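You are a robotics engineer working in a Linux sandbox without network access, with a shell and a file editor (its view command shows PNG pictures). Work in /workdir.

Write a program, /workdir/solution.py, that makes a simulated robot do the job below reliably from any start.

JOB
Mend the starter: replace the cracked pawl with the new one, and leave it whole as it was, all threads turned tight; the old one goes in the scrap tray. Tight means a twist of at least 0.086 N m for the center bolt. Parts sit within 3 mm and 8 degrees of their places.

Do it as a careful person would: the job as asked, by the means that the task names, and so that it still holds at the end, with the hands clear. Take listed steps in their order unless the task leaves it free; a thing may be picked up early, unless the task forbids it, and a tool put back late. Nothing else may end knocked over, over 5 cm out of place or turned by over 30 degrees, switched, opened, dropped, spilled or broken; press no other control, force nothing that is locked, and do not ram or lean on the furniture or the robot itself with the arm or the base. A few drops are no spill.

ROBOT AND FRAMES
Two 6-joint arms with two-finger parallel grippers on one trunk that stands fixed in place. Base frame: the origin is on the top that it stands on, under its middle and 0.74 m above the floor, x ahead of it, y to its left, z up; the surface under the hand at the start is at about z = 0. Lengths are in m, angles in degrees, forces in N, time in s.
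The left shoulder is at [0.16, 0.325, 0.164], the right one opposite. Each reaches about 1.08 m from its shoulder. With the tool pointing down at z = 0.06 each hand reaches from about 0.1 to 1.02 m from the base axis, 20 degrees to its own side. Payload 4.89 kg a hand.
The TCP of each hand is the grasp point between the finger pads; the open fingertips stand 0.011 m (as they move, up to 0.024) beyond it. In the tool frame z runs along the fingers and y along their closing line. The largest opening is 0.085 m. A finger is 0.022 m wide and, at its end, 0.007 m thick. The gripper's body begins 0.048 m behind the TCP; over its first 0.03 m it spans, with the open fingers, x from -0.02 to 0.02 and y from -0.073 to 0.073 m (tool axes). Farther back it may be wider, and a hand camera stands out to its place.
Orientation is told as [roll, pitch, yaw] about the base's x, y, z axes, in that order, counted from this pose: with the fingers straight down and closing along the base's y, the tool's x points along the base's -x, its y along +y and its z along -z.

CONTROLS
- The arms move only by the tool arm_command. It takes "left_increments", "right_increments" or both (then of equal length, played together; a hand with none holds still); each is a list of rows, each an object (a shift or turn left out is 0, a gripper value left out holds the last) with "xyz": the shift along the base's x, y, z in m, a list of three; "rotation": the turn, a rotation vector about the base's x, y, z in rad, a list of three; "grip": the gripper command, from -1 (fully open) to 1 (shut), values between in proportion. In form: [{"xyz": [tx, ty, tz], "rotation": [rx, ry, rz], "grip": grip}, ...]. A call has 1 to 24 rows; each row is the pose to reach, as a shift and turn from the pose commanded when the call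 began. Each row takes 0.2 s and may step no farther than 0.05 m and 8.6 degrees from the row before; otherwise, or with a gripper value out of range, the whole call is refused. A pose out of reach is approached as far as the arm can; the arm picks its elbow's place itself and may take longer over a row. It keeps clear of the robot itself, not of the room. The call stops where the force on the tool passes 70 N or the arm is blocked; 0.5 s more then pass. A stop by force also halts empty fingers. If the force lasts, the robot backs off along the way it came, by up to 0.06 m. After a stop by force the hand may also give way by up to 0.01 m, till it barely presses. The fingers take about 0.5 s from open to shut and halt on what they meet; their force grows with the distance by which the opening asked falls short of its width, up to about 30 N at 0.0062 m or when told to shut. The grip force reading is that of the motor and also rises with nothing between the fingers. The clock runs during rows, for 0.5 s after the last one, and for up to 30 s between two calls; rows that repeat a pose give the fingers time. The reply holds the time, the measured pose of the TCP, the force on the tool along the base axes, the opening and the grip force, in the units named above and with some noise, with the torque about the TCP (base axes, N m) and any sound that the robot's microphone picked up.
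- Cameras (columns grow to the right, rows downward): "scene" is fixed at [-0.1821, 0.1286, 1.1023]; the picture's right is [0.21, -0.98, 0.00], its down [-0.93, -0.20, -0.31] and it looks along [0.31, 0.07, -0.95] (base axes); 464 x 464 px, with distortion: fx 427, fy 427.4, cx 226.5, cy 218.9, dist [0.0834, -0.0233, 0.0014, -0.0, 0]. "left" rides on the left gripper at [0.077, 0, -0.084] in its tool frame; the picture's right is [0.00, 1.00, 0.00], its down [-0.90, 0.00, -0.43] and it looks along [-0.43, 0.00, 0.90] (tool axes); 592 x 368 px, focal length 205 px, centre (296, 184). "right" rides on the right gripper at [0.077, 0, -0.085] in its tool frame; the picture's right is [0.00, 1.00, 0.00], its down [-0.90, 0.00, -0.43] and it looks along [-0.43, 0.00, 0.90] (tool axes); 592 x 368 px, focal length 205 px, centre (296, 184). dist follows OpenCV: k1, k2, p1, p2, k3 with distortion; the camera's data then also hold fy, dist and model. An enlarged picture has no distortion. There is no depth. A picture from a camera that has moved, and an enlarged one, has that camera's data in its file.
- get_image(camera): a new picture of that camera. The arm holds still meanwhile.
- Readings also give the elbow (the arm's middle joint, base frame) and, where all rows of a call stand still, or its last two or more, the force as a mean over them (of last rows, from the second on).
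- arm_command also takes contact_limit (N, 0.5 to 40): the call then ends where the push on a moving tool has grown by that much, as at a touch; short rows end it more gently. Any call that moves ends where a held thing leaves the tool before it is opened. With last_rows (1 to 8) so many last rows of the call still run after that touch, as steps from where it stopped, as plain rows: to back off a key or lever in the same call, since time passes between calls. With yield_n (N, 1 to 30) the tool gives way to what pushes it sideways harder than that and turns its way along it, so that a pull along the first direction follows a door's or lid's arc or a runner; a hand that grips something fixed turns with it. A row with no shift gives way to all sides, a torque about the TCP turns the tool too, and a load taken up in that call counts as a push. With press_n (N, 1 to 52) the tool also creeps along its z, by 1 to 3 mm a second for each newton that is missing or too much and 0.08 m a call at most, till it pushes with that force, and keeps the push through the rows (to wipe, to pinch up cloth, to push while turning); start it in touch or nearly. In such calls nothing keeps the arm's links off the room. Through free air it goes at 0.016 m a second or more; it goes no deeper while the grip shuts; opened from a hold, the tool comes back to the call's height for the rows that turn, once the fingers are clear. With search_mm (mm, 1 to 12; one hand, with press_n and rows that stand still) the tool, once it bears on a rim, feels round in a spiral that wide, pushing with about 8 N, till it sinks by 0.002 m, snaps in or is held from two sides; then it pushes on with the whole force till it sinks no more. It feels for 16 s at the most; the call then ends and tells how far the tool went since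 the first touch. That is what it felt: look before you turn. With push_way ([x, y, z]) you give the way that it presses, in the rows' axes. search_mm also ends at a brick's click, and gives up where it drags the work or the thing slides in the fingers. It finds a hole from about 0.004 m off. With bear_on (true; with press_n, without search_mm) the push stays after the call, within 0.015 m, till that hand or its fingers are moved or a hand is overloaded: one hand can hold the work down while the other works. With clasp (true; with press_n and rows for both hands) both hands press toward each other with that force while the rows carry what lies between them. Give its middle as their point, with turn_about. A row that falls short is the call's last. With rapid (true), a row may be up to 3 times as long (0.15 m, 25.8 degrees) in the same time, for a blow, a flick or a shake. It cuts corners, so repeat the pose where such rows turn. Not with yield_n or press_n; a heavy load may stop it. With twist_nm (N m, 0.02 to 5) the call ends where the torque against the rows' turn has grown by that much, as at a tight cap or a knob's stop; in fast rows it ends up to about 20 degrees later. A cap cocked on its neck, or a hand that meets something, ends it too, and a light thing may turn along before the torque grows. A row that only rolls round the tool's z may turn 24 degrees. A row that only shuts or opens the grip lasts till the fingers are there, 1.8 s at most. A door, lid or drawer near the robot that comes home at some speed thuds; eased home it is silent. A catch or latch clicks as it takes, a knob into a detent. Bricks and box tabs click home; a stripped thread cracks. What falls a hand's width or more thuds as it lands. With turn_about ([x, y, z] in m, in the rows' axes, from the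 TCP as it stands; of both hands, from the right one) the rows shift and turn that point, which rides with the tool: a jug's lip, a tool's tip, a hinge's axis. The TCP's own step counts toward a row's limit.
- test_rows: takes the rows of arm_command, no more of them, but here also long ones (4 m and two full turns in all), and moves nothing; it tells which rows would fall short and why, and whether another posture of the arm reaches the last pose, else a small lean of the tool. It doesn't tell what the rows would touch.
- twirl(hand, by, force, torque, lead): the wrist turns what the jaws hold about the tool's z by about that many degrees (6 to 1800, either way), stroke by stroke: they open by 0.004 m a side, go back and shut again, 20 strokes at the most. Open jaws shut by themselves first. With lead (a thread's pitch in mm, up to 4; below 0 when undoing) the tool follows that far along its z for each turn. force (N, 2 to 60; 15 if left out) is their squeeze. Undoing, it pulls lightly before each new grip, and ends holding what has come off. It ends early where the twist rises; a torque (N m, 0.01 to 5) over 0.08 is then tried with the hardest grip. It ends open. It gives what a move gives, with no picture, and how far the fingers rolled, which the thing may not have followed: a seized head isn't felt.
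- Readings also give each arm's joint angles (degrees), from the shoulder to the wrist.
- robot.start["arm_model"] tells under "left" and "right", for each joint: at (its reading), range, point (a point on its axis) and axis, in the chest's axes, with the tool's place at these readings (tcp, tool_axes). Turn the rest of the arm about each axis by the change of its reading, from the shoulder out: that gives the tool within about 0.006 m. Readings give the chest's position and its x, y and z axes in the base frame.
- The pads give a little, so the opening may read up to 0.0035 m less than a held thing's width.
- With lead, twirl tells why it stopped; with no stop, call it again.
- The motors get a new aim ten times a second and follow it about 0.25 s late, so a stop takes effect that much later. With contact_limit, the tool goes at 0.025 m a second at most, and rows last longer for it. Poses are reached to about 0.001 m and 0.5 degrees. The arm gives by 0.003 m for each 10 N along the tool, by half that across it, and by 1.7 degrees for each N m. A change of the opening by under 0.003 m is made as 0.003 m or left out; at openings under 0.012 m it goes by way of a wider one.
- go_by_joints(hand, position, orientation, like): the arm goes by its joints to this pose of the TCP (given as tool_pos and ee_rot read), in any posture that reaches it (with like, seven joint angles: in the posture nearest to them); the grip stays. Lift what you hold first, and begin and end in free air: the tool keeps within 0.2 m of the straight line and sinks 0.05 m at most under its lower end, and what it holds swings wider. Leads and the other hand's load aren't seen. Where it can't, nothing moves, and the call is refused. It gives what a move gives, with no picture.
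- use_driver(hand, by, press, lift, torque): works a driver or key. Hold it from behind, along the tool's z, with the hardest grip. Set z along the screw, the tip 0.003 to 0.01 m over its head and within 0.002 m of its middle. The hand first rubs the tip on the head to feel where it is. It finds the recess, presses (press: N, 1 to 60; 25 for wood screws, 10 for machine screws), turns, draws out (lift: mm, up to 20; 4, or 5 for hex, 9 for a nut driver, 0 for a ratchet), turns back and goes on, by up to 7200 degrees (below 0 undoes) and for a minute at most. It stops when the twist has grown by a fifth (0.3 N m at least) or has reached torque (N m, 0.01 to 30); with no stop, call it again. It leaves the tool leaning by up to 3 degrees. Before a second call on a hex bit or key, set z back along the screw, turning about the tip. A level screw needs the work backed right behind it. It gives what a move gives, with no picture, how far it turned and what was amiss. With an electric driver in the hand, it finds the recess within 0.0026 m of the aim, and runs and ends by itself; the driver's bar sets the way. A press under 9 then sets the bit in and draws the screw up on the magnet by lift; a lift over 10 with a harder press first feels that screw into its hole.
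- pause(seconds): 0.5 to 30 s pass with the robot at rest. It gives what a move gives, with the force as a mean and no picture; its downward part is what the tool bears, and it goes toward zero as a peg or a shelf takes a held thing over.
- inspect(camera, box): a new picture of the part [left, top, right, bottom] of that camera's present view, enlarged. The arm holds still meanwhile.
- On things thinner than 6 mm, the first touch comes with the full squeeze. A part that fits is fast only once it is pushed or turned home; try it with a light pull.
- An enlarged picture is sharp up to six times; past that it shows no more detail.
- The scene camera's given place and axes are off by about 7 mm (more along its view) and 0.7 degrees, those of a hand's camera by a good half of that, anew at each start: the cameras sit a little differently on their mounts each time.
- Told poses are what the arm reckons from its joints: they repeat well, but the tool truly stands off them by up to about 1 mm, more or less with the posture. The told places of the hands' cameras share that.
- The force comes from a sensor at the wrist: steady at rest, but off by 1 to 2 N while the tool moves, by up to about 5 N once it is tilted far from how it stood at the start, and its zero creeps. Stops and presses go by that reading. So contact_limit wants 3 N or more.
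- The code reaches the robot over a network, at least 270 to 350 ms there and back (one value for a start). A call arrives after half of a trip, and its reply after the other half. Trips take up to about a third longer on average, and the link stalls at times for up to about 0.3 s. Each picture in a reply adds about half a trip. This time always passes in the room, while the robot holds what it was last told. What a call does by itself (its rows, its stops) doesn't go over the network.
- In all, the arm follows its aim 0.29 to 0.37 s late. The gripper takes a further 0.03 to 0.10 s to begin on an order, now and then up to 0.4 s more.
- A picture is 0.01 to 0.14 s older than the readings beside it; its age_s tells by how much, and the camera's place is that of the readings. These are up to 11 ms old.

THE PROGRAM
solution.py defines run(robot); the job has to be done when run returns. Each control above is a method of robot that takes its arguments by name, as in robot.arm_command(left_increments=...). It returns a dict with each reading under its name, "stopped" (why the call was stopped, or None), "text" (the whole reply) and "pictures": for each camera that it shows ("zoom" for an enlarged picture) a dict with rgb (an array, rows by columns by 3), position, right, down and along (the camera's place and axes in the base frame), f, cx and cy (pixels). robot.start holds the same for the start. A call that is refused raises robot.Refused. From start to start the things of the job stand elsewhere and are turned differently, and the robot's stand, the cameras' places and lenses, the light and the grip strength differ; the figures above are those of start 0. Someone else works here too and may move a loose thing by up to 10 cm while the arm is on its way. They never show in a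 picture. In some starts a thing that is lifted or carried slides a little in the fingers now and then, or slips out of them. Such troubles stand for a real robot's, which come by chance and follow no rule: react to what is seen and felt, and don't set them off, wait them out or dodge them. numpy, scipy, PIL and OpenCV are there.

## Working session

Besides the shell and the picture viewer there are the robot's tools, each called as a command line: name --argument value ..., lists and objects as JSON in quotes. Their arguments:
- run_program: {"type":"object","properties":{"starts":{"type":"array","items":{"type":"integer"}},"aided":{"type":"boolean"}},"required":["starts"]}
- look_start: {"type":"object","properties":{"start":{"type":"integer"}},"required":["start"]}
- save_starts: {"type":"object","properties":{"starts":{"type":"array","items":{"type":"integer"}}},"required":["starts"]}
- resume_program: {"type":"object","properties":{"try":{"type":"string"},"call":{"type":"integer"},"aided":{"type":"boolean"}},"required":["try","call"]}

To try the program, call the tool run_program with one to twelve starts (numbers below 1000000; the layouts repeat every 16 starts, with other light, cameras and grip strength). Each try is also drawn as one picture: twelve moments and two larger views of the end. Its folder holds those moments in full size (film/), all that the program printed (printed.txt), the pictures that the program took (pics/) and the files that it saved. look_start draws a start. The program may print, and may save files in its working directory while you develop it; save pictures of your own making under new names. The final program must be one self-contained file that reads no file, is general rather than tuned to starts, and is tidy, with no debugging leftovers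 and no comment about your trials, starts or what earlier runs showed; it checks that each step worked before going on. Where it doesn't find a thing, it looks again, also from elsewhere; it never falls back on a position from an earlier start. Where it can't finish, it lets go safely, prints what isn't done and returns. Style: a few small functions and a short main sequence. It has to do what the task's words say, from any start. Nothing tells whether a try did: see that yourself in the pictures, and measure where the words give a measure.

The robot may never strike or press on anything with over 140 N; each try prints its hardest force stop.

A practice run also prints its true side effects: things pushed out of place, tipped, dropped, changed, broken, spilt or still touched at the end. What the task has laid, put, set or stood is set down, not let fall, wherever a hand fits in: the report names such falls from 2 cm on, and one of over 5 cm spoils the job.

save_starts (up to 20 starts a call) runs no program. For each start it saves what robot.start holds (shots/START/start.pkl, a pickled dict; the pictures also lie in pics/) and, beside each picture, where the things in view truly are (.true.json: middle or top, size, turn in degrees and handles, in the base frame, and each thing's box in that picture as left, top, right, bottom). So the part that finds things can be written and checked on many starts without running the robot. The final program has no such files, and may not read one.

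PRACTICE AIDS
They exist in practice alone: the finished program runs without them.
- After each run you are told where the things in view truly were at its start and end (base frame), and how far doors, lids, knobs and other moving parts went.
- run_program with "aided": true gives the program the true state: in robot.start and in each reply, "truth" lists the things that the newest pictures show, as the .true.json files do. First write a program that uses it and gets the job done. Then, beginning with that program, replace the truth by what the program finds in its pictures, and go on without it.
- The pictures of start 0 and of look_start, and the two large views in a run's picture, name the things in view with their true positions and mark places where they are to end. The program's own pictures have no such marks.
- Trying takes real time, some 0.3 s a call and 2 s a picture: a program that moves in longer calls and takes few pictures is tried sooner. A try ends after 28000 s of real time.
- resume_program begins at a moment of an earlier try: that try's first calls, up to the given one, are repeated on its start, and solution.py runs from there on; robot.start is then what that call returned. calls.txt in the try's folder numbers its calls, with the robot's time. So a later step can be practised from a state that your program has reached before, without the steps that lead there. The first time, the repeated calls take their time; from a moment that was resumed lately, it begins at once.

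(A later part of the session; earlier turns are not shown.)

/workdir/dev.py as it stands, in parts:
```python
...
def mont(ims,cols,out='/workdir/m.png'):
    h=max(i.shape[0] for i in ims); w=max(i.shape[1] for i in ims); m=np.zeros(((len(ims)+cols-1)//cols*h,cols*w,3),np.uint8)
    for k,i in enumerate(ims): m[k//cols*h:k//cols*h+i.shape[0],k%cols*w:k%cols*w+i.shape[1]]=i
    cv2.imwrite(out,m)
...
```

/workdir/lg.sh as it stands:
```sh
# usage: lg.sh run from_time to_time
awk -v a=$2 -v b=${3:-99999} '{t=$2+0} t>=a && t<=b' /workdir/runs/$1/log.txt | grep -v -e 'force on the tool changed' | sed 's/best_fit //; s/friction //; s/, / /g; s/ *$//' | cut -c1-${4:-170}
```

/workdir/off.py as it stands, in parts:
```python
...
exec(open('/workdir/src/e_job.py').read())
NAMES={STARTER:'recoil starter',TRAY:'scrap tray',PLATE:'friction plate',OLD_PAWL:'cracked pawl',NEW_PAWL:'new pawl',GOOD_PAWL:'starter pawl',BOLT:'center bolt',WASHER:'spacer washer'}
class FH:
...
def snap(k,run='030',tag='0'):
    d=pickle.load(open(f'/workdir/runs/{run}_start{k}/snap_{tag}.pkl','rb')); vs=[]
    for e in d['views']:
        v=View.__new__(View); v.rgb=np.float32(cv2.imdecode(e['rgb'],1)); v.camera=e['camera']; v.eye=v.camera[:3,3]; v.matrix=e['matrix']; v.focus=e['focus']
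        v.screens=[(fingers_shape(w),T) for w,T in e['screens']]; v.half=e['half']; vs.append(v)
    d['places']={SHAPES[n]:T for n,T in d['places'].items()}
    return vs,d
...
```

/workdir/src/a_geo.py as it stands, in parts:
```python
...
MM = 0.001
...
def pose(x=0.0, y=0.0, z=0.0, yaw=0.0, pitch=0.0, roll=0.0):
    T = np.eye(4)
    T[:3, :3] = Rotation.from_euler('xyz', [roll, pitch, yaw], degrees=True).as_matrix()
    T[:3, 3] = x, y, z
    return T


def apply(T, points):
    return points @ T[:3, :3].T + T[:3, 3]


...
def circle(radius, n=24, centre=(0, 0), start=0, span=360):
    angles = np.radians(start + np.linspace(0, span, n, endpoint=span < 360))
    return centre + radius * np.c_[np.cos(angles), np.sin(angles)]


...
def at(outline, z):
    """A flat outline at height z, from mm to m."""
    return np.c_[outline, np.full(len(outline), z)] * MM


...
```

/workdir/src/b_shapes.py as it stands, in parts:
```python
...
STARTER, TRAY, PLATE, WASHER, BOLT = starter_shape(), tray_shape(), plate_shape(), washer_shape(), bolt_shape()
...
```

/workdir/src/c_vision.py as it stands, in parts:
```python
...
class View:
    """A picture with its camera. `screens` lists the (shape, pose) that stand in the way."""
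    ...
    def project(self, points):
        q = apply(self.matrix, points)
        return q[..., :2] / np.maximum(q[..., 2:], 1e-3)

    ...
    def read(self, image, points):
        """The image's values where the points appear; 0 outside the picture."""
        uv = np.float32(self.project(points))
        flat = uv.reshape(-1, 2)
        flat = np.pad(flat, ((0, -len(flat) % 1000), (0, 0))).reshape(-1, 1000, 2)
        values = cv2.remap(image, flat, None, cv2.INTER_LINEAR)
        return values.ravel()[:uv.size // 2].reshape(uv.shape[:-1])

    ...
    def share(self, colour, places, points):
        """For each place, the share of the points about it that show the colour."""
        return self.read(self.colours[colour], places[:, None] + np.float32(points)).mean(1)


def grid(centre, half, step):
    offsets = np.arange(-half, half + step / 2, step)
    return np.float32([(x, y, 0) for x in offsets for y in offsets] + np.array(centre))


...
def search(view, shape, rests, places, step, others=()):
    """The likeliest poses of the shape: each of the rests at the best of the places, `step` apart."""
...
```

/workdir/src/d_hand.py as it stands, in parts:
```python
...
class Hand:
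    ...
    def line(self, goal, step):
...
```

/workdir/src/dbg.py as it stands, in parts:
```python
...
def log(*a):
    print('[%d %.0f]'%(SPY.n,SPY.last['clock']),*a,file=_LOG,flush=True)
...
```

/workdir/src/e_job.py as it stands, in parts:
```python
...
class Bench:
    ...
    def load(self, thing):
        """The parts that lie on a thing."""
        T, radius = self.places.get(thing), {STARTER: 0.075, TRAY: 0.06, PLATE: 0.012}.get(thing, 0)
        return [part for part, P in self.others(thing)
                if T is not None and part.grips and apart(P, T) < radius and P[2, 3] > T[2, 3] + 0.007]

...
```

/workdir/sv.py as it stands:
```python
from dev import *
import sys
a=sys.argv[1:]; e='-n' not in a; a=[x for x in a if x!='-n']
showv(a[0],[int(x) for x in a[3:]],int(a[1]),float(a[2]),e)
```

```bash
cd /workdir && F='s/spacer //; s/center //; s/ -0\.0/ 0/g; s/ 0\.0 0\.0\]/]/g'; sh lg.sh 031_start56 1062 1146 150 | grep -v 'travel' | sed "$F" | head -16; echo; sh lg.sh 031_start56 1357 1503 200 | grep -E 'TROUBLE|feel|stop|SOUND' | sed "$F"| cut -c1-170; echo; sh lg.sh 031_start56 534 546 170;  for r in 028_start41 028_start44; do grep -B3 -m1 'slipped' runs/$r/log.txt | cut -c1-200; done
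```

```text
[581 1062] jaws 44.0 gf 33.7
[582 1065] feel left 0.7 at [194.3 -196.4 46.2 -23.3 -0.3 0.1] F [0.7 -1.0 -0.9]
[588 1074] v59 starter 0.77 [155.7 19.9 0.1 32.9 -0.1 0] | starter [172 22 27] y-83 t0;
[590 1076] v60 new pawl 0.87 [128.4 10.8 54.1 -93.9 -0.3 -0.6] | pawl [131 11 54] y-83 t1;
[592 1080] feel left 9.6 at [128.6 12.0 58.5 -8.3 -0.1 0.1] F [0.6 -0.3 -0.3]
[595 1082] v61 starter 0.79 [155.8 20.0 0.1 28.6 0.0 0.1] | starter [172 22 27] y-83 t0;
[597 1085] v62 new pawl 0.86 [128.4 13.7 54.0 -98.1 -0.3 -0.7] | pawl [130 14 54] y-87 t1;
[603 1094] feel left 10.9 at [128.0 14.9 59.8 -12.7 0.0 0.1] F [0.3 -0.8 0.6]
[606 1096] v63 starter 0.82 [156.0 19.9 0.1 30.8 0.1 0.2] | starter [172 22 27] y-83 t0;
[608 1098] v64 new pawl 0.86 [127.7 14.6 54.0 -102.5 0.3 -0.7] | pawl [130 15 54] y-91 t0;
[610 1102] feel left 10.6 at [129.5 13.8 59.7 -10.4] F [0.7 -0.1 0.1]
[613 1105] v65 starter 0.82 [156.0 19.9 0.1 30.5 0.1 0.1] | starter [172 22 27] y-83 t0;
[615 1107] v66 new pawl 0.92 [128.9 12.5 54.2 -100.1 -0.1 -0.9] | pawl [131 13 55] y-89 t0;
[617 1111] feel left 10.8 at [128.7 15.1 59.9 -10.9 0.0 -0.3] F [0.7 -0.4 0.3]
[620 1114] v67 starter 0.81 [155.9 20.2 0.0 37.3 0.3 0.2] | starter [172 22 27] y-83 t0;
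[622 1116] v68 new pawl 0.90 [128.1 13.9 53.8 -100.6 0.5 -0.9] | pawl [130 14 54] y-90 t0;

[791 1360] feel left 0.6 at [174.6 149.9 49.9 150.2 0.1 0.0] F [0.4 -0.8 -2.0]
[807 1379] feel left 16.7 at [157.1 20.2 81.8 -172.9 0.3 0.0] F [0.5 -0.3 -2.2]
[820 1394] feel left 14.4 at [157.4 20.4 79.8 -172.9 -0.2 0.1] F [0.8 -0.4 -0.4]
[827 1403] feel left 16.2 at [156.6 19.7 81.5 -172.9 -0.1 0.1] F [0.6 -0.6 -2.0]
[839 1416] TROUBLE a part slipped out of the fingers bolt [157 18 69] y-94 t3; washer [157 20 68] y-155 t163; plate [157 17 56] y-105 t17; pawl [132 9 32] y-83 t0; pawl [
[841 1419] feel left 65.0 at [157.3 20.0 85.0 -172.8 0.1 -0.2] F [0.5 0.4 -0.8]
[883 1477] feel left 0.5 at [158.0 11.5 77.2 -172.7 0.7 -15.7] F [0.2 -0.6 0.4]
[885 1483] feel left 0.1 at [157.5 11.1 99.3 -172.7 1.1 -15.5] F [-0.2 -0.2 -2.1]
[889 1489] TROUBLE a part slipped out of the fingers bolt [250 -76 72] y-138 t3; washer [250 -75 72] y162 t177; plate [250 -75 6] y-140 t0; pawl [132 9 32] y-83 t0; pawl 
[892 1499] feel left 17.3 at [250.0 -75.1 37.3 141.8 0.1 -0.2] F [0.9 -0.4 -1.1]

[249 534] jaws 20.4 gf 33.4
[250 538] feel left 0.6 at [85.4 148.7 46.1 -163.4 0.2 -0.0] F [0.5 -0.3 -1.1]
[252 540]    stop: stopped in row 6 (right hand): the held thing left the tool; the commanded pose is now the measured one
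[252 540] TROUBLE a part slipped out of the fingers bolt [136 105 14] y-152 t180; washer [86 149 25] y-178 t180; plate [175 151 6] y-130 t0; pawl [136 -173 6] y-123 t0; p
[256 546] ===== lift_plate
[262 565] jaws 29.6 gf 35.7 
[263 568] feel left 0.3 at [174.9, -104.8, 50.4, -149.4, -0.2, 0.1] F [-0.4, -0.8, -2.0] 
[265 570]    stop: stopped in row 4 (left hand): the held thing left the tool; the commanded pose is now the measured one
[265 570] TROUBLE a part slipped out of the fingers bolt [174, -104, 15] y-53 t0; washer [173, -103, 15] y154 t0; plate [175, -104, 6] y157 t0; pawl [82, -149, 32] y110 t0; pawl [15, 143, 10] y162 t0;
[276 570] feel left 0.6 at [206.1, -15.0, 28.0, -58.8, -0.1, -0.3] F [0.1, -0.1, -0.3] 
[277 572] jaws 29.2 gf 34.5 
[278 575] feel left 0.3 at [205.6, -15.2, 49.6, -58.8, -0.1, -0.2] F [-0.6, 0.1, -1.7] 
[280 578] TROUBLE a part slipped out of the fingers bolt [162, -150, 78] y113 t41; washer [161, -146, 73] y-19 t3; plate [159, -134, 57] y-18 t18; pawl [187, -143, 32] y85 t0; pawl [13, 146, 10] y42 t
```

```bash
cd /workdir && grep -E 'fingers 0|v5[5-9] ' runs/031_start56/log.txt | cut -c1-120; grep -E ' starter 0\.[0-8]' runs/028_*/log.txt runs/031_*/log.txt | grep -v start56 | cut -c1-140 | head; python sv.py 031_start56 2 1 59 61 60 58
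```

```text
[15 26] best_fit v1 fingers 0.98 [218.0, -0.9, 328.1, -89.8, 0.1, -0.3] |  
[554 1009] best_fit v55 new pawl 0.49 [188.7, -216.0, 4.6, -120.2, 0.0, -83.5] | pawl [197, -197, 6] y-102 t0; 
[561 1022] best_fit v56 new pawl 0.99 [195.0, -196.7, 6.0, -113.5, 0.0, -0.1] | pawl [197, -197, 6] y-102 t0; 
[568 1039] best_fit v57 new pawl 0.97 [195.2, -196.5, 6.1, -113.5, -0.0, 0.1] | pawl [197, -197, 6] y-102 t0; 
[578 1055] best_fit v58 new pawl 0.97 [194.9, -196.3, 6.1, -113.4, 0.0, -0.1] | pawl [197, -197, 6] y-102 t0; 
[588 1074] best_fit v59 starter 0.77 [155.7, 19.9, 0.1, 32.9, -0.1, -0.0] | starter [172, 22, 27] y-83 t0; 
runs/028_start45/log.txt:[279 569] best_fit v27 starter 0.45 [63.5, -228.1, -0.0, -144.7, -0.4, -0.3] | starter [52, -216, 27] y63 t0; 
runs/028_start45/log.txt:[314 623] best_fit v30 starter 0.44 [63.4, -228.2, 0.0, -150.5, -0.4, -0.3] | starter [52, -216, 27] y63 t0; 
runs/028_start45/log.txt:[349 675] best_fit v33 starter 0.43 [63.7, -228.2, -0.2, -146.9, -0.4, -0.2] | starter [52, -216, 27] y63 t0; 
runs/028_start45/log.txt:[384 729] best_fit v36 starter 0.43 [62.8, -228.0, 0.1, -151.0, -0.2, -0.3] | starter [52, -216, 27] y63 t0; 
```

View /workdir/m.png

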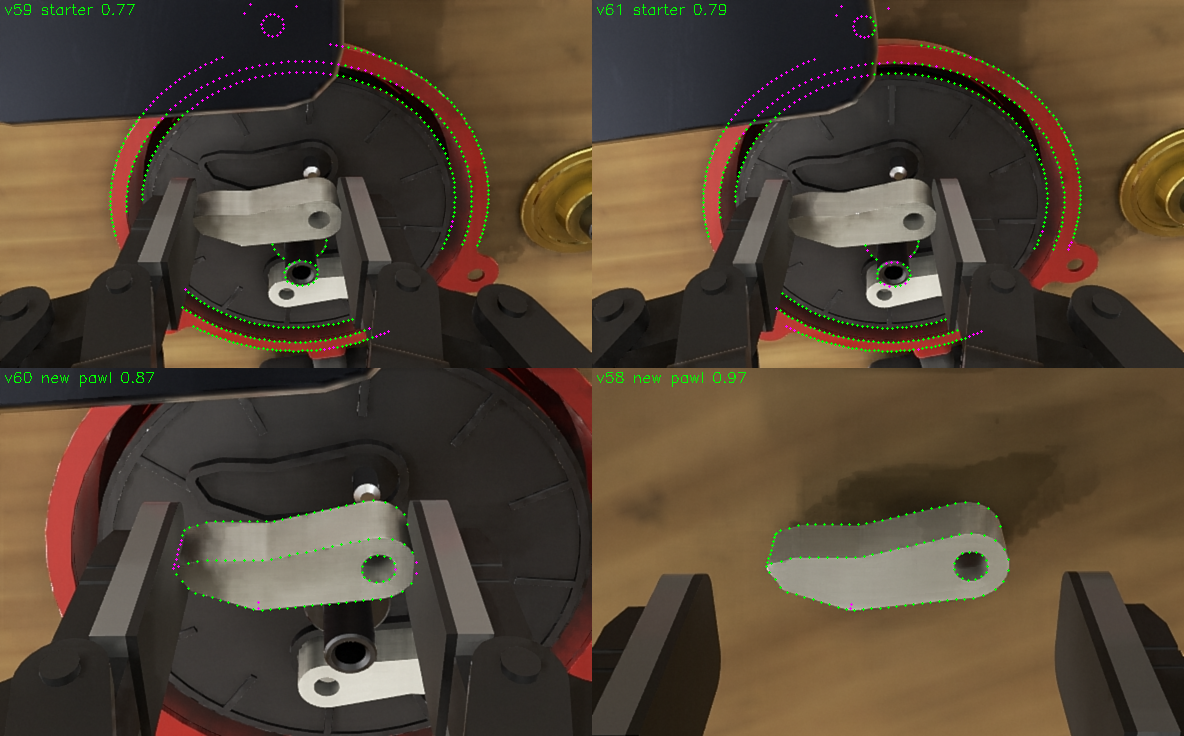

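```bash
cd /workdir && F='s/spacer //; s/center //; s/ -0\.0/ 0/g; s/ 0\.0 0\.0\]/]/g'; sh lg.sh 031_start56 1062 1073 150 | grep travel; sh lg.sh 031_start56 1291 1416 150 | grep -v -e jaws -e 'feel left 0'| sed "$F" | head -20; sh lg.sh 031_start56 1605 1650 170 | grep -v -e jaws | sed "$F" | head -20
```

```text
[586 1072] travel right [128.9 10.8 72.5 -3.9] tw -67 crowd 10.3
[755 1291] v89 plate 0.95 [174.4 151.1 0 0.2 -0.1 0.1] | plate [175 151 6] y-130 t0;
[757 1291] plan plate () {} ([174.4 151.1 28.4 150.2] [156.7 19.3 66.6 -172.9 0.1 0])
[763 1307] travel right [174.3 150.4 50.5 150.1] tw 85 crowd 0.0
[765 1308] v90 plate 0.98 [174.7 150.5 -0.3 0.3 0.1 0] | plate [175 151 6] y-130 t0;
[795 1365] travel right [157.0 19.5 88.5 -172.9] tw 127 crowd 0.0
[797 1367] v91 starter 0.99 [157.1 19.9 0.2 37.1 -0.1 0.0] | starter [173 22 27] y-83 t0;
[799 1369] v92 plate 0.97 [157.0 19.6 59.8 37.1 0.3 0.3] | plate [157 20 66] y-95 t0;
[807 1379] feel left 16.7 at [157.1 20.2 81.8 -172.9 0.3 0.0] F [0.5 -0.3 -2.2]
[810 1382] v93 starter 0.99 [157.2 19.9 0.3 37.2 -0.2 0] | starter [173 22 27] y-83 t0;
[812 1384] v94 plate 0.98 [157.5 19.3 59.9 37.2 0.3 0.5] | plate [157 19 66] y-96 t1;
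[820 1394] feel left 14.4 at [157.4 20.4 79.8 -172.9 -0.2 0.1] F [0.8 -0.4 -0.4]
[823 1397] v95 starter 0.99 [157.2 19.8 0.3 37.2 -0.2 -0.1] | starter [173 22 27] y-83 t0;
[825 1399] v96 plate 0.95 [157.4 19.2 60.4 37.2 0.1 0.4] | plate [157 19 67] y-96 t1;
[827 1403] feel left 16.2 at [156.6 19.7 81.5 -172.9 -0.1 0.1] F [0.6 -0.6 -2.0]
[830 1405] v97 starter 0.99 [157.0 19.9 0.4 37.2 -0.2 -0.1] | starter [173 22 27] y-83 t0;
[832 1407] v98 plate 0.94 [155.6 19.0 61.0 37.3 0.9 0.6] | plate [156 19 67] y-96 t2;
[839 1416] TROUBLE a part slipped out of the fingers bolt [157 18 69] y-94 t3; washer [157 20 68] y-155 t163; plate [157 17 56] y-105 t17; pawl [132 9
[964 1608] feel left 0.2 at [250.2 -75.3 50.2 30.5 0.0 -0.1] F [0.4 -0.4 -2.1]
[969 1618] travel right [157.0 17.9 88.3 -172.8] tw 127 crowd 0.0
[971 1619] v115 starter 0.99 [157.1 18.3 0.3 37.3 -0.1 0] | starter [173 21 27] y-83 t0;
[973 1621] v116 plate 0.93 [157.8 18.2 59.5 157.3 0.0 -0.1] | plate [157 18 64] y21 t0;
[975 1626] feel left 8.6 at [156.1 18.7 73.8 -172.8 0.1 -0.1] F [1.0 -0.5 -2.3]
[978 1628] v117 starter 0.99 [155.8 17.4 0.2 37.0 -0.2 -0.1] | starter [172 19 27] y-83 t0;
[980 1630] v118 plate 0.96 [156.7 17.9 60.3 157.3 -0.4 0.6] | plate [156 18 66] y22 t1;
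[988 1642] feel left 2.8 at [155.8 17.7 68.5 -172.9 0.0 -0.1] F [0.7 -0.6 -0.4]
[992 1646] v119 plate 0.92 [156.0 17.7 38.8 157.5 0 0.4] | plate [156 18 44] y21 t0;
[994 1648] v120 bolt 0.99 [156.2 17.6 65.0 128.0 0 0.4] | bolt [155 18 59] y10 t0;
[994 1648] v121 washer 0.97 [155.8 17.8 54.4 157.6 -0.1 0.4] | washer [155 18 54] y-40 t180;
[994 1648] ===== tighten_bolt
```

```bash
cd /workdir && cat > t22.py <<'E'
from off import *
def views(run,step):
    d=pickle.load(open(f'runs/{run}/state_{step}.pkl','rb')); out=[]
    for rgb,cam,m,f in d['views']:
        v=View.__new__(View); v.rgb=np.float32(rgb); v.camera=cam; v.eye=cam[:3,3]; v.matrix=m; v.focus=f; v.screens=[]; out.append(v)
    return out,d
spots=grid((0.1,0,0),0.42,0.004); n=round(len(spots)**.5)
patch=at(np.vstack([circle(r,8) for r in (2,5,8)]),4)
def bare(vs): return np.max([v.share('bare',spots,patch) for v in vs],0)
ims=[]
for k,step in ((61,'lift_plate'),(52,'lift_plate'),(55,'refit_plate'),(53,'lift_plate')):
    a,_=views(f'031_start{k}','slacken_bolt'); b,d=views(f'031_start{k}',step)
    A,B=bare(a),bare(b); D=A-B
    ims+=[cv2.resize(np.uint8(np.dstack([B,B,A]).reshape(n,n,3)[::-1,::-1]*255),None,fx=2,fy=2,interpolation=0)]
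    o=[]
    for _ in range(7):
        i=D.argmax(); o.append('%.2f@%d,%d'%(D[i],*(spots[i][:2]*1000))); D[norm(spots-spots[i],axis=1)<0.04]=0
    print(k,' '.join(o))
mont(ims,4)
E
python t22.py
```

```text
61 0.91@60,96 0.58@160,-132 0.53@60,-236 0.45@84,-272 0.43@128,-104 0.40@32,-280 0.27@128,-196
52 0.00@-320,-420 0.00@-320,-420 0.00@-320,-420 0.00@-320,-420 0.00@-320,-420 0.00@-320,-420 0.00@-320,-420
55 1.00@124,-272 1.00@148,-236 1.00@148,-108 0.83@28,-280 0.56@116,-148 0.52@-20,-156 0.48@108,-232
53 0.96@140,92 0.73@100,92 0.39@520,416 0.37@36,160 0.36@52,204 0.35@460,368 0.30@428,344
```

View /workdir/m.png

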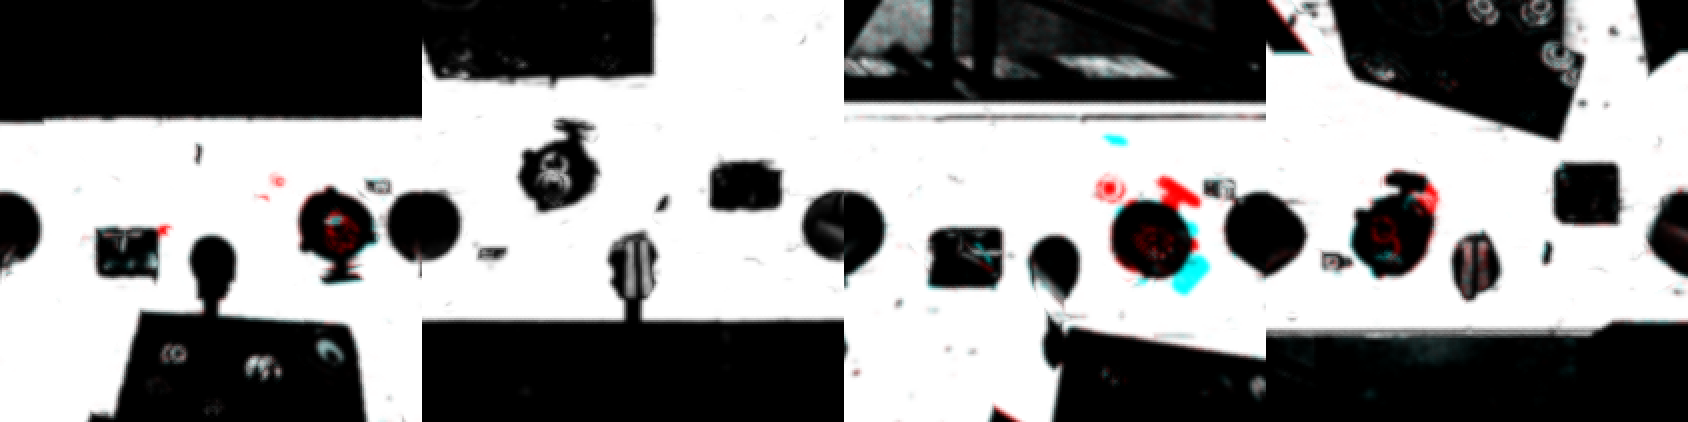

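```bash
cd /workdir && cat > t23.py <<'E'
from off import *
def rect(v,F,x0,x1,y0,y1,z,s=2.5):
    X,Y=np.meshgrid(np.arange(x0,x1,1/s),np.arange(y1,y0,-1/s)); P=apply(F,np.dstack([X,Y,0*X+z])*MM)
    im=cv2.remap(np.uint8(v.rgb[...,::-1]),np.float32(v.project(P)),None,cv2.INTER_CUBIC); im=np.uint8(np.clip(im*1.5,0,255))
    for x in range(-100,200,20):
        cv2.line(im,(int((x-x0)*s),0),(int((x-x0)*s),6),(0,255,0)); cv2.putText(im,str(x),(int((x-x0)*s)-8,16),0,0.3,(0,255,0))
        cv2.line(im,(0,int((y1-x)*s)),(6,int((y1-x)*s)),(0,255,0)); cv2.putText(im,str(x),(8,int((y1-x)*s)+3),0,0.3,(0,255,0))
    return im
ims=[]
vs,d=snap(53); S=d['places'][STARTER]; F=pose(*S[:2,3],0,d['truth']['recoil starter']['yaw'])
for v in vs[1::2]: ims.append(rect(v,F,-70,70,40,140,20))
vs,d=snap(56); F=pose(0.115,0.255)
for v in vs[1::2]: ims.append(rect(v,F,-70,70,-50,50,0))
print([np.round((v.eye-F[:3,3])*1000) for v in vs[1::2]])
mont(ims,3)
E
python t23.py
```

```text
[array([ 45., -73., 211.]), array([  -2., -113.,  212.]), array([-42., -67., 211.])]
```

View /workdir/m.png

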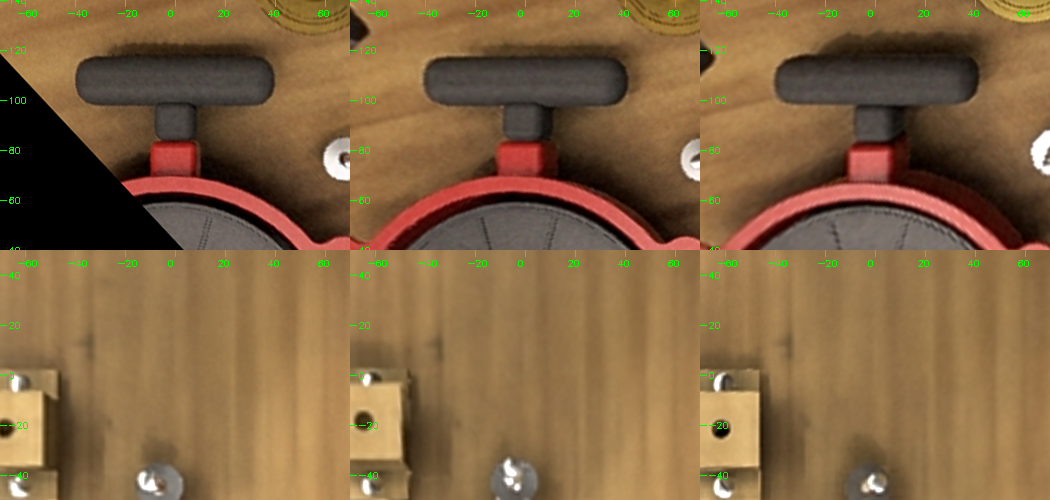

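```bash
cd /workdir && python - <<'E'
import glob,re
for r in sorted(glob.glob('runs/028_*')+glob.glob('runs/031_*')):
    L=open(r+'/log.txt').read().split('\n'); step=''; o={}; held=None; first={}
    for i,l in enumerate(L):
        if '=====' in l: step=l.split()[-1]
        m=re.search(r'feel left ([\d.]+) at \[([-\d.]+), ([-\d.]+), ([-\d.]+)',l)
        if m and step in('fit_new_pawl','seat_pawls','refit_plate') and any(re.search(r'(new pawl|friction plate) \d\.\d\d \[[-\d.]+, [-\d.]+, (5\d|6\d)\.',x) for x in L[max(0,i-3):i]): o.setdefault(step[-4:],[]).append(m[1])
        m=re.search(r'best_fit v\d+ (starter|scrap tray|new pawl) (\d\.\d\d)',l)
        if m: first.setdefault(m[1][-4:],m[2][1:])
    if o: print(r[5:],' '.join(k+':'+','.join(v) for k,v in o.items()),' '.join(first.values()))
E
```

```text
028_start33 pawl:2.3 late:7.6,2.0 .96 .97 .96
028_start34 pawl:1.9 late:1.7 .97 .98 .99
028_start35 pawl:2.0 late:2.3 .98 .96 .00
028_start37 pawl:2.3 late:1.5 .96 .98 .00
028_start38 pawl:2.2 late:1.9 .98 .98 .95
028_start40 pawl:2.1 late:7.9,17.4,17.8,2.0 .96 .95 .97
028_start41 pawl:1.6 late:1.5 .99 .96 .94
028_start42 pawl:2.0 late:7.3,1.5 .96 .95 .98
028_start44 pawl:2.0 .97 .96 .97
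028_start46 pawl:2.5 late:2.0 .99 .95 .00
028_start47 pawl:2.0 late:7.4,1.8 .97 .96 .97
031_start48 awls:1.9 late:1.7 .97 .95 .98
031_start50 awls:2.6 .97 .96 .91
031_start55 awls:4.3,4.1,4.0,4.1,3.8,5.3,4.9,4.6,4.3,4.1,4.1,3.9 .98 .96 .95
031_start56 awls:9.6,10.9,10.6,10.8,8.4,7.8,10.3,9.0,1.8 late:16.7,14.4,16.2,65.0,8.6,2.8 .96 .95 .98
031_start59 awls:2.1 late:1.5 .98 .96 .98
031_start62 awls:2.1 .97 .96 .98
```

```bash
cd /workdir; ls; wc -l src/*.py; cat mk.sh; cat src/a_geo.py src/b_shapes.py
```

```text
bundle.pkl
bundle.py
dev.py
e1.py
e10.py
e11.py
e2.py
e3.py
e4.py
e5.py
e6.py
e7.py
e8.py
e9.py
ed.py
geo.py
lg.sh
lib0.py
log.txt
m.png
m2.png
m_scene.png
mk.sh
mont.py
mount8.npy
off.py
pics
pl33.pkl
pl48.pkl
pl50.pkl
pl51.pkl
pl52.pkl
pl53.pkl
pl55.pkl
pl56.pkl
pl57.pkl
pl59.pkl
pl61.pkl
pl62.pkl
runs
sets.pkl
shots
solution.py
sq.sh
src
src_v0
src_v1
src_v2
st.py
start0
sv.py
t1.py
t10.py
t11.py
t12.py
t13.py
t14.py
t15.py
t16.py
t17.py
t18.py
t19.py
t2.py
t20.py
t21.py
t22.py
t23.py
t3.py
t4.py
t5.py
t6.py
t7.py
t8.py
t9.py
  136 src/a_geo.py
  107 src/b_shapes.py
  166 src/c_vision.py
  206 src/d_hand.py
   91 src/dbg.py
  456 src/e_job.py
 1162 total
cd /workdir; cat src/a_geo.py src/b_shapes.py src/c_vision.py src/d_hand.py "$@" > solution.py; python -c "import ast;ast.parse(open('solution.py').read())"
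"""Replaces the cracked pawl of a recoil starter.

Poses are 4 x 4 matrices in the base frame. A hand's frame stands upright at the TCP: y is the
closing line, the fingers point along -z and the camera rides on the -x side.
"""
import contextlib
import functools
import itertools

import cv2
import numpy as np
from numpy.linalg import inv, norm
from scipy.spatial import ConvexHull
from scipy.spatial.transform import Rotation

MM = 0.001
LEAN = 40           # tilted by more degrees than this, a part has tumbled


class Trouble(Exception):
    """A step did not work out."""


# ---------------------------------------------------------------- geometry

def pose(x=0.0, y=0.0, z=0.0, yaw=0.0, pitch=0.0, roll=0.0):
    T = np.eye(4)
    T[:3, :3] = Rotation.from_euler('xyz', [roll, pitch, yaw], degrees=True).as_matrix()
    T[:3, 3] = x, y, z
    return T


def apply(T, points):
    return points @ T[:3, :3].T + T[:3, 3]


def yaw_of(T):
    return np.degrees(np.arctan2(T[1, 0], T[0, 0]))


def wrap(angle, period=360):
    return (angle + period / 2) % period - period / 2


def apart(A, B):
    return norm(A[:2, 3] - B[:2, 3])


def tilt_of(T):
    return np.degrees(np.arccos(np.clip(T[2, 2], -1, 1)))


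def upright(T):
    return pose(*T[:3, 3], yaw_of(T))


def above(T, height):
    return pose(z=height) @ T


def turned(poses, step):
    """The poses, each turned about the origin's z in steps all the way round."""
    return [pose(yaw=yaw) @ T for T in poses for yaw in range(0, 360, step)]


def circle(radius, n=24, centre=(0, 0), start=0, span=360):
    angles = np.radians(start + np.linspace(0, span, n, endpoint=span < 360))
    return centre + radius * np.c_[np.cos(angles), np.sin(angles)]


def box(x0, x1, y0, y1):
    return np.array([(x0, y0), (x1, y0), (x1, y1), (x0, y1)], float)


def at(outline, z):
    """A flat outline at height z, from mm to m."""
    return np.c_[outline, np.full(len(outline), z)] * MM


def loop(outline, z):
    return at(np.vstack([outline, outline[:1]]), z)


def prism(outline, bottom, top):
    return np.vstack([at(outline, bottom), at(outline, top)])


def disc(radius, z, centre=(0, 0)):
    """A circle as a chain of chords whose middles lie on it."""
    n = int(12 + 1.2 * radius)
    return loop(circle(radius / np.cos(np.pi / n), n, centre), z)


class Shape:
    """A thing as the edges that show in pictures and the convex solids that it is made of.

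    rests: the poses in which it can lie at the origin; grips: the hand's poses to take it, from its foot;
    steel: points at which it looks grey from any side.
    """

    def __init__(self, name, lines, solids, spacing=2 * MM, rests=(), width=None, grips=(), steel=None):
        self.name, self.rests, self.width, self.grips, self.steel = name, rests, width, grips, steel
        points, ways = [], []
        for a, b in itertools.chain(*(zip(line, line[1:]) for line in lines)):
            n = max(1, int(norm(b - a) / spacing))
            points += [a + (b - a) * (i + 0.5) / n for i in range(n)]
            ways += [(b - a) / norm(b - a)] * n
        self.points, self.ways = np.array(points), np.array(ways)
        self.corners = np.vstack(solids)
        self.radius = norm(self.corners[:, :2], axis=1).max()
        self.solids = [np.unique(ConvexHull(s).equations.round(6), axis=0) for s in solids]

    def foot(self, T):
        """The frame beneath the shape when it lies at T: upright, unless the shape merely leans."""
        if 5 < tilt_of(T) < LEAN:
            return T @ pose(z=self.corners[:, 2].min())
        return pose(*T[:2, 3], apply(T, self.corners)[:, 2].min(), yaw_of(T))

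    def hides(self, T, points, eye):
        """Which of the points the shape, standing at T, hides from the eye."""
        points, eye = apply(inv(T), points), apply(inv(T), eye)
        hidden = np.zeros(len(points), bool)
        for planes in self.solids:
            height = points @ planes[:, :3].T + planes[:, 3] + 0.15 * MM
            climb = (eye - points) @ planes[:, :3].T + 1e-12
            enter = np.where(climb < 0, -height / climb, 0).max(1, initial=0)
            leave = np.where(climb > 0, -height / climb, 1).min(1, initial=1)
            hidden |= enter < leave
        return hidden

    def distance(self, T, points):
        """About how far outside the shape the points lie."""
        points = apply(inv(T), points)
        return np.min([(points @ s[:, :3].T + s[:, 3]).max(-1) for s in self.solids], 0)


# ---------------------------------------------------------------- the things (outlines in mm)

def starter_shape():
    lines = [disc(65, 29.6), disc(60.2, 26), disc(9.9, 38), disc(5.5, 54)]
    for angle in (-90, 30, 150):
        ear = circle(76.9, 1, start=angle)[0]
        lines += [disc(3.3, 29.6, ear), at(circle(9.25, 8, ear, angle - 70, 140), 29.6),
                  at(circle(70.9, 30, (0, 0), angle + 13, 94), 29.6)]
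    return Shape('starter', lines, [prism(circle(70), 0, 26), prism(circle(10), 26, 38),
                                    prism(circle(5.5), 38, 54)])


def pawl_shape(name):
    """Its x runs from the pivot hole to the tip of the toe, and its origin is in the middle."""
    toe = np.array([(5.05, -2.17), (16.8, -2.3), (22.1, -0.7), (22.25, 0), (19.5, 5), (7.2, 9.7)])
    heel = np.vstack([toe[-1], circle(7.05, 10, (-15.2, 0), 101.6, 180), toe[0]])
    lines = [prism([corner], -6, 6) for corner in toe[[2, 4, 5]]]
    for z in (-6, 6):
        lines += [loop(np.vstack([heel[1:], toe[1:]]), z), disc(3.1, z, (-15.2, 0))]
    faces = [pose(z=0.006), pose(z=0.006, roll=180), pose(z=0.0088, roll=-90) @ pose(yaw=-6.7),
             pose(z=0.0048, roll=90) @ pose(yaw=-8.5)]
    return Shape(name, lines, [prism(heel, -6, 6), prism(toe, -6, 6)], 1.5 * MM,
                 rests=turned(faces, 8), width=0.0445, grips=turned([pose(z=0.0244, yaw=90)], 180))


def tray_shape():
    rim = np.vstack([circle(10, 4, (55 * x, 40 * y), start, 90)
                     for x, y, start in [(1, 1, 0), (-1, 1, 90), (-1, -1, 180), (1, -1, 270)]])
    walls = [prism(side * wall, 0, 30) for side in (-1, 1)
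             for wall in (box(62, 65, -45, 45), box(-60, 60, 47, 50))]
    return Shape('scrap tray', [loop(rim, 30), loop(rim - 3 * np.sign(rim), 30)],
                 [prism(rim, 0, 4)] + walls, 5 * MM, rests=turned([pose()], 4))


def plate_shape():
    lines = [disc(29, 2), disc(22.15, 2.8), disc(14.95, 3.1), disc(15, 11.4)]
    return Shape('friction plate', lines, [prism(circle(29), 0, 2), prism(circle(14.9), 2, 11.4)],
                 rests=[pose(), pose(z=0.012)] + turned([pose(z=0.007, roll=15)], 40),
                 width=0.03, grips=turned([pose(z=0.0285)], 30))


def washer_shape():
    lines = [disc(10.5, -3.3), disc(10.5, 3.1), disc(6.3, 3.75)]
    return Shape('spacer washer', lines, [prism(circle(10.4), -3.75, 3.1)], MM,
                 rests=[pose(z=0.00375)] + turned([pose(z=0.0105, roll=roll) for roll in (40, 65, 90)], 20),
                 width=0.021, grips=turned([pose(z=0.0262)], 30), steel=at(circle(8.4, 8), 0))


def bolt_shape():
    """Its origin is in the middle of the flange, which is where the jaws take it."""
    head = circle(7.3, 6)
    lines = [loop(head, 8.8), disc(9, -0.5), disc(8.7, 0.7), disc(2.6, -19.2)]
    lines += [prism([corner], 1.5, 8.5) for corner in head] + [prism([(x, 0)], -18.5, -1.5) for x in (-2.7, 2.7)]
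    solids = [prism(head, 0.7, 8.8), prism(circle(8.7), -0.7, 0.7), prism(circle(2.5), -19.2, -0.7)]
    lying, on_head = [pose(z=0.009, roll=roll) for roll in (80, 105)], [pose(z=0.009, roll=180)]
    return Shape('center bolt', lines, solids, MM, rests=turned(lying, 10) + turned(on_head, 120),
                 width=0.018, grips=turned([pose(z=0.027)], 30),
                 steel=np.vstack([at(circle(1, 2), z) for z in (-4, -8, -12, -16)]))


STARTER, TRAY, PLATE, WASHER, BOLT = starter_shape(), tray_shape(), plate_shape(), washer_shape(), bolt_shape()
OLD_PAWL, NEW_PAWL, GOOD_PAWL = map(pawl_shape, ('cracked pawl', 'new pawl', 'sound pawl'))
LEAFLET = Shape('leaflet', [], [np.vstack([at(box(-210, 210, 0, 193), 0), at(box(-210, 210, 130, 140), 265)])])

# Where the parts sit in the starter's frame.
PAWL_SEAT = pose(-0.009, -0.025, 0.026, -11.1) @ pose(0.0152)
PLATE_SEAT = pose(z=0.038)
ON_PLATE = {WASHER: pose(z=0.01575), BOLT: pose(z=0.0202)}
BOLT_TOP = 0.067


def finger_reach(width):
    """How far the fingertips stand beyond the TCP."""
    return np.interp(width, [0, 0.013, 0.03, 0.045, 0.06, 0.073, 0.085],
                     [0.024, 0.0243, 0.0235, 0.0218, 0.0189, 0.0152, 0.0107])


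def fingers_shape(width):
    lines, solids = [], [prism(box(-20, 20, -40, 40), 48, 78)]
    tip = -finger_reach(width) / MM
    for side in (-1, 1):
        face, seam, back, link, knuckle = side * (width / MM / 2 + np.array([0.05, 1.57, 6.65, 16, 35]))
        lines += [MM * np.array(line) + (0, 0, tip * MM) for line in (
            [(-11, seam, 3.1), (-11, back, 3.1), (-11, back, 37), (-11, seam, 37), (-11, seam, 3.1)],
            [(-7, face, -0.4), (7, face, -0.4)], [(11, face, 5), (11, face, 36.9), (11, seam, 36.9)])]
        solids += [prism(box(-11, 11, face, back), tip + 3.1, tip + 36.9),
                   prism(box(-9, 9, face, back), tip, tip + 3.1),
                   prism(box(-7.5, 7.5, back, link), tip + 10, 48),
                   prism(box(-19, 19, back, knuckle), tip + 42, 60)]
    return Shape('fingers', lines, solids, 1 * MM)


# What each thing looks like from afar: (colour, points at which it shows that colour).
PRINTS = np.vstack([circle(38, 8, (-25, 68)), circle(26, 6, (130, 72))]) * MM
BORDER = np.array([(x, 7) for x in range(-195, 196, 39)]
                  + [(x, y) for x in (65, 195) for y in (40, 80, 120)]) * MM
LOOKS = {
    STARTER: [('red', at(circle(67), 28)), ('grey', at(circle(48, 12), 26))],
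    TRAY: [('yellow', at(np.vstack([circle(20, 6), circle(45, 12)]), 15)),
           ('wood', at(circle(105, 12), 0))],
    NEW_PAWL: [('white', at(np.vstack([[(0, 0)], circle(4, 4)]), 8)), ('wood', at(circle(36, 16), 0))],
    LEAFLET: [('white', BORDER @ [(1, 0, 0), (0, 0.45, 0.89)]),
              ('ink', PRINTS @ [(1, 0, 0), (0, 0.45, 0.89)]),
              ('wood', at([(x, -14) for x in range(-195, 196, 39)], 0))],
}
```

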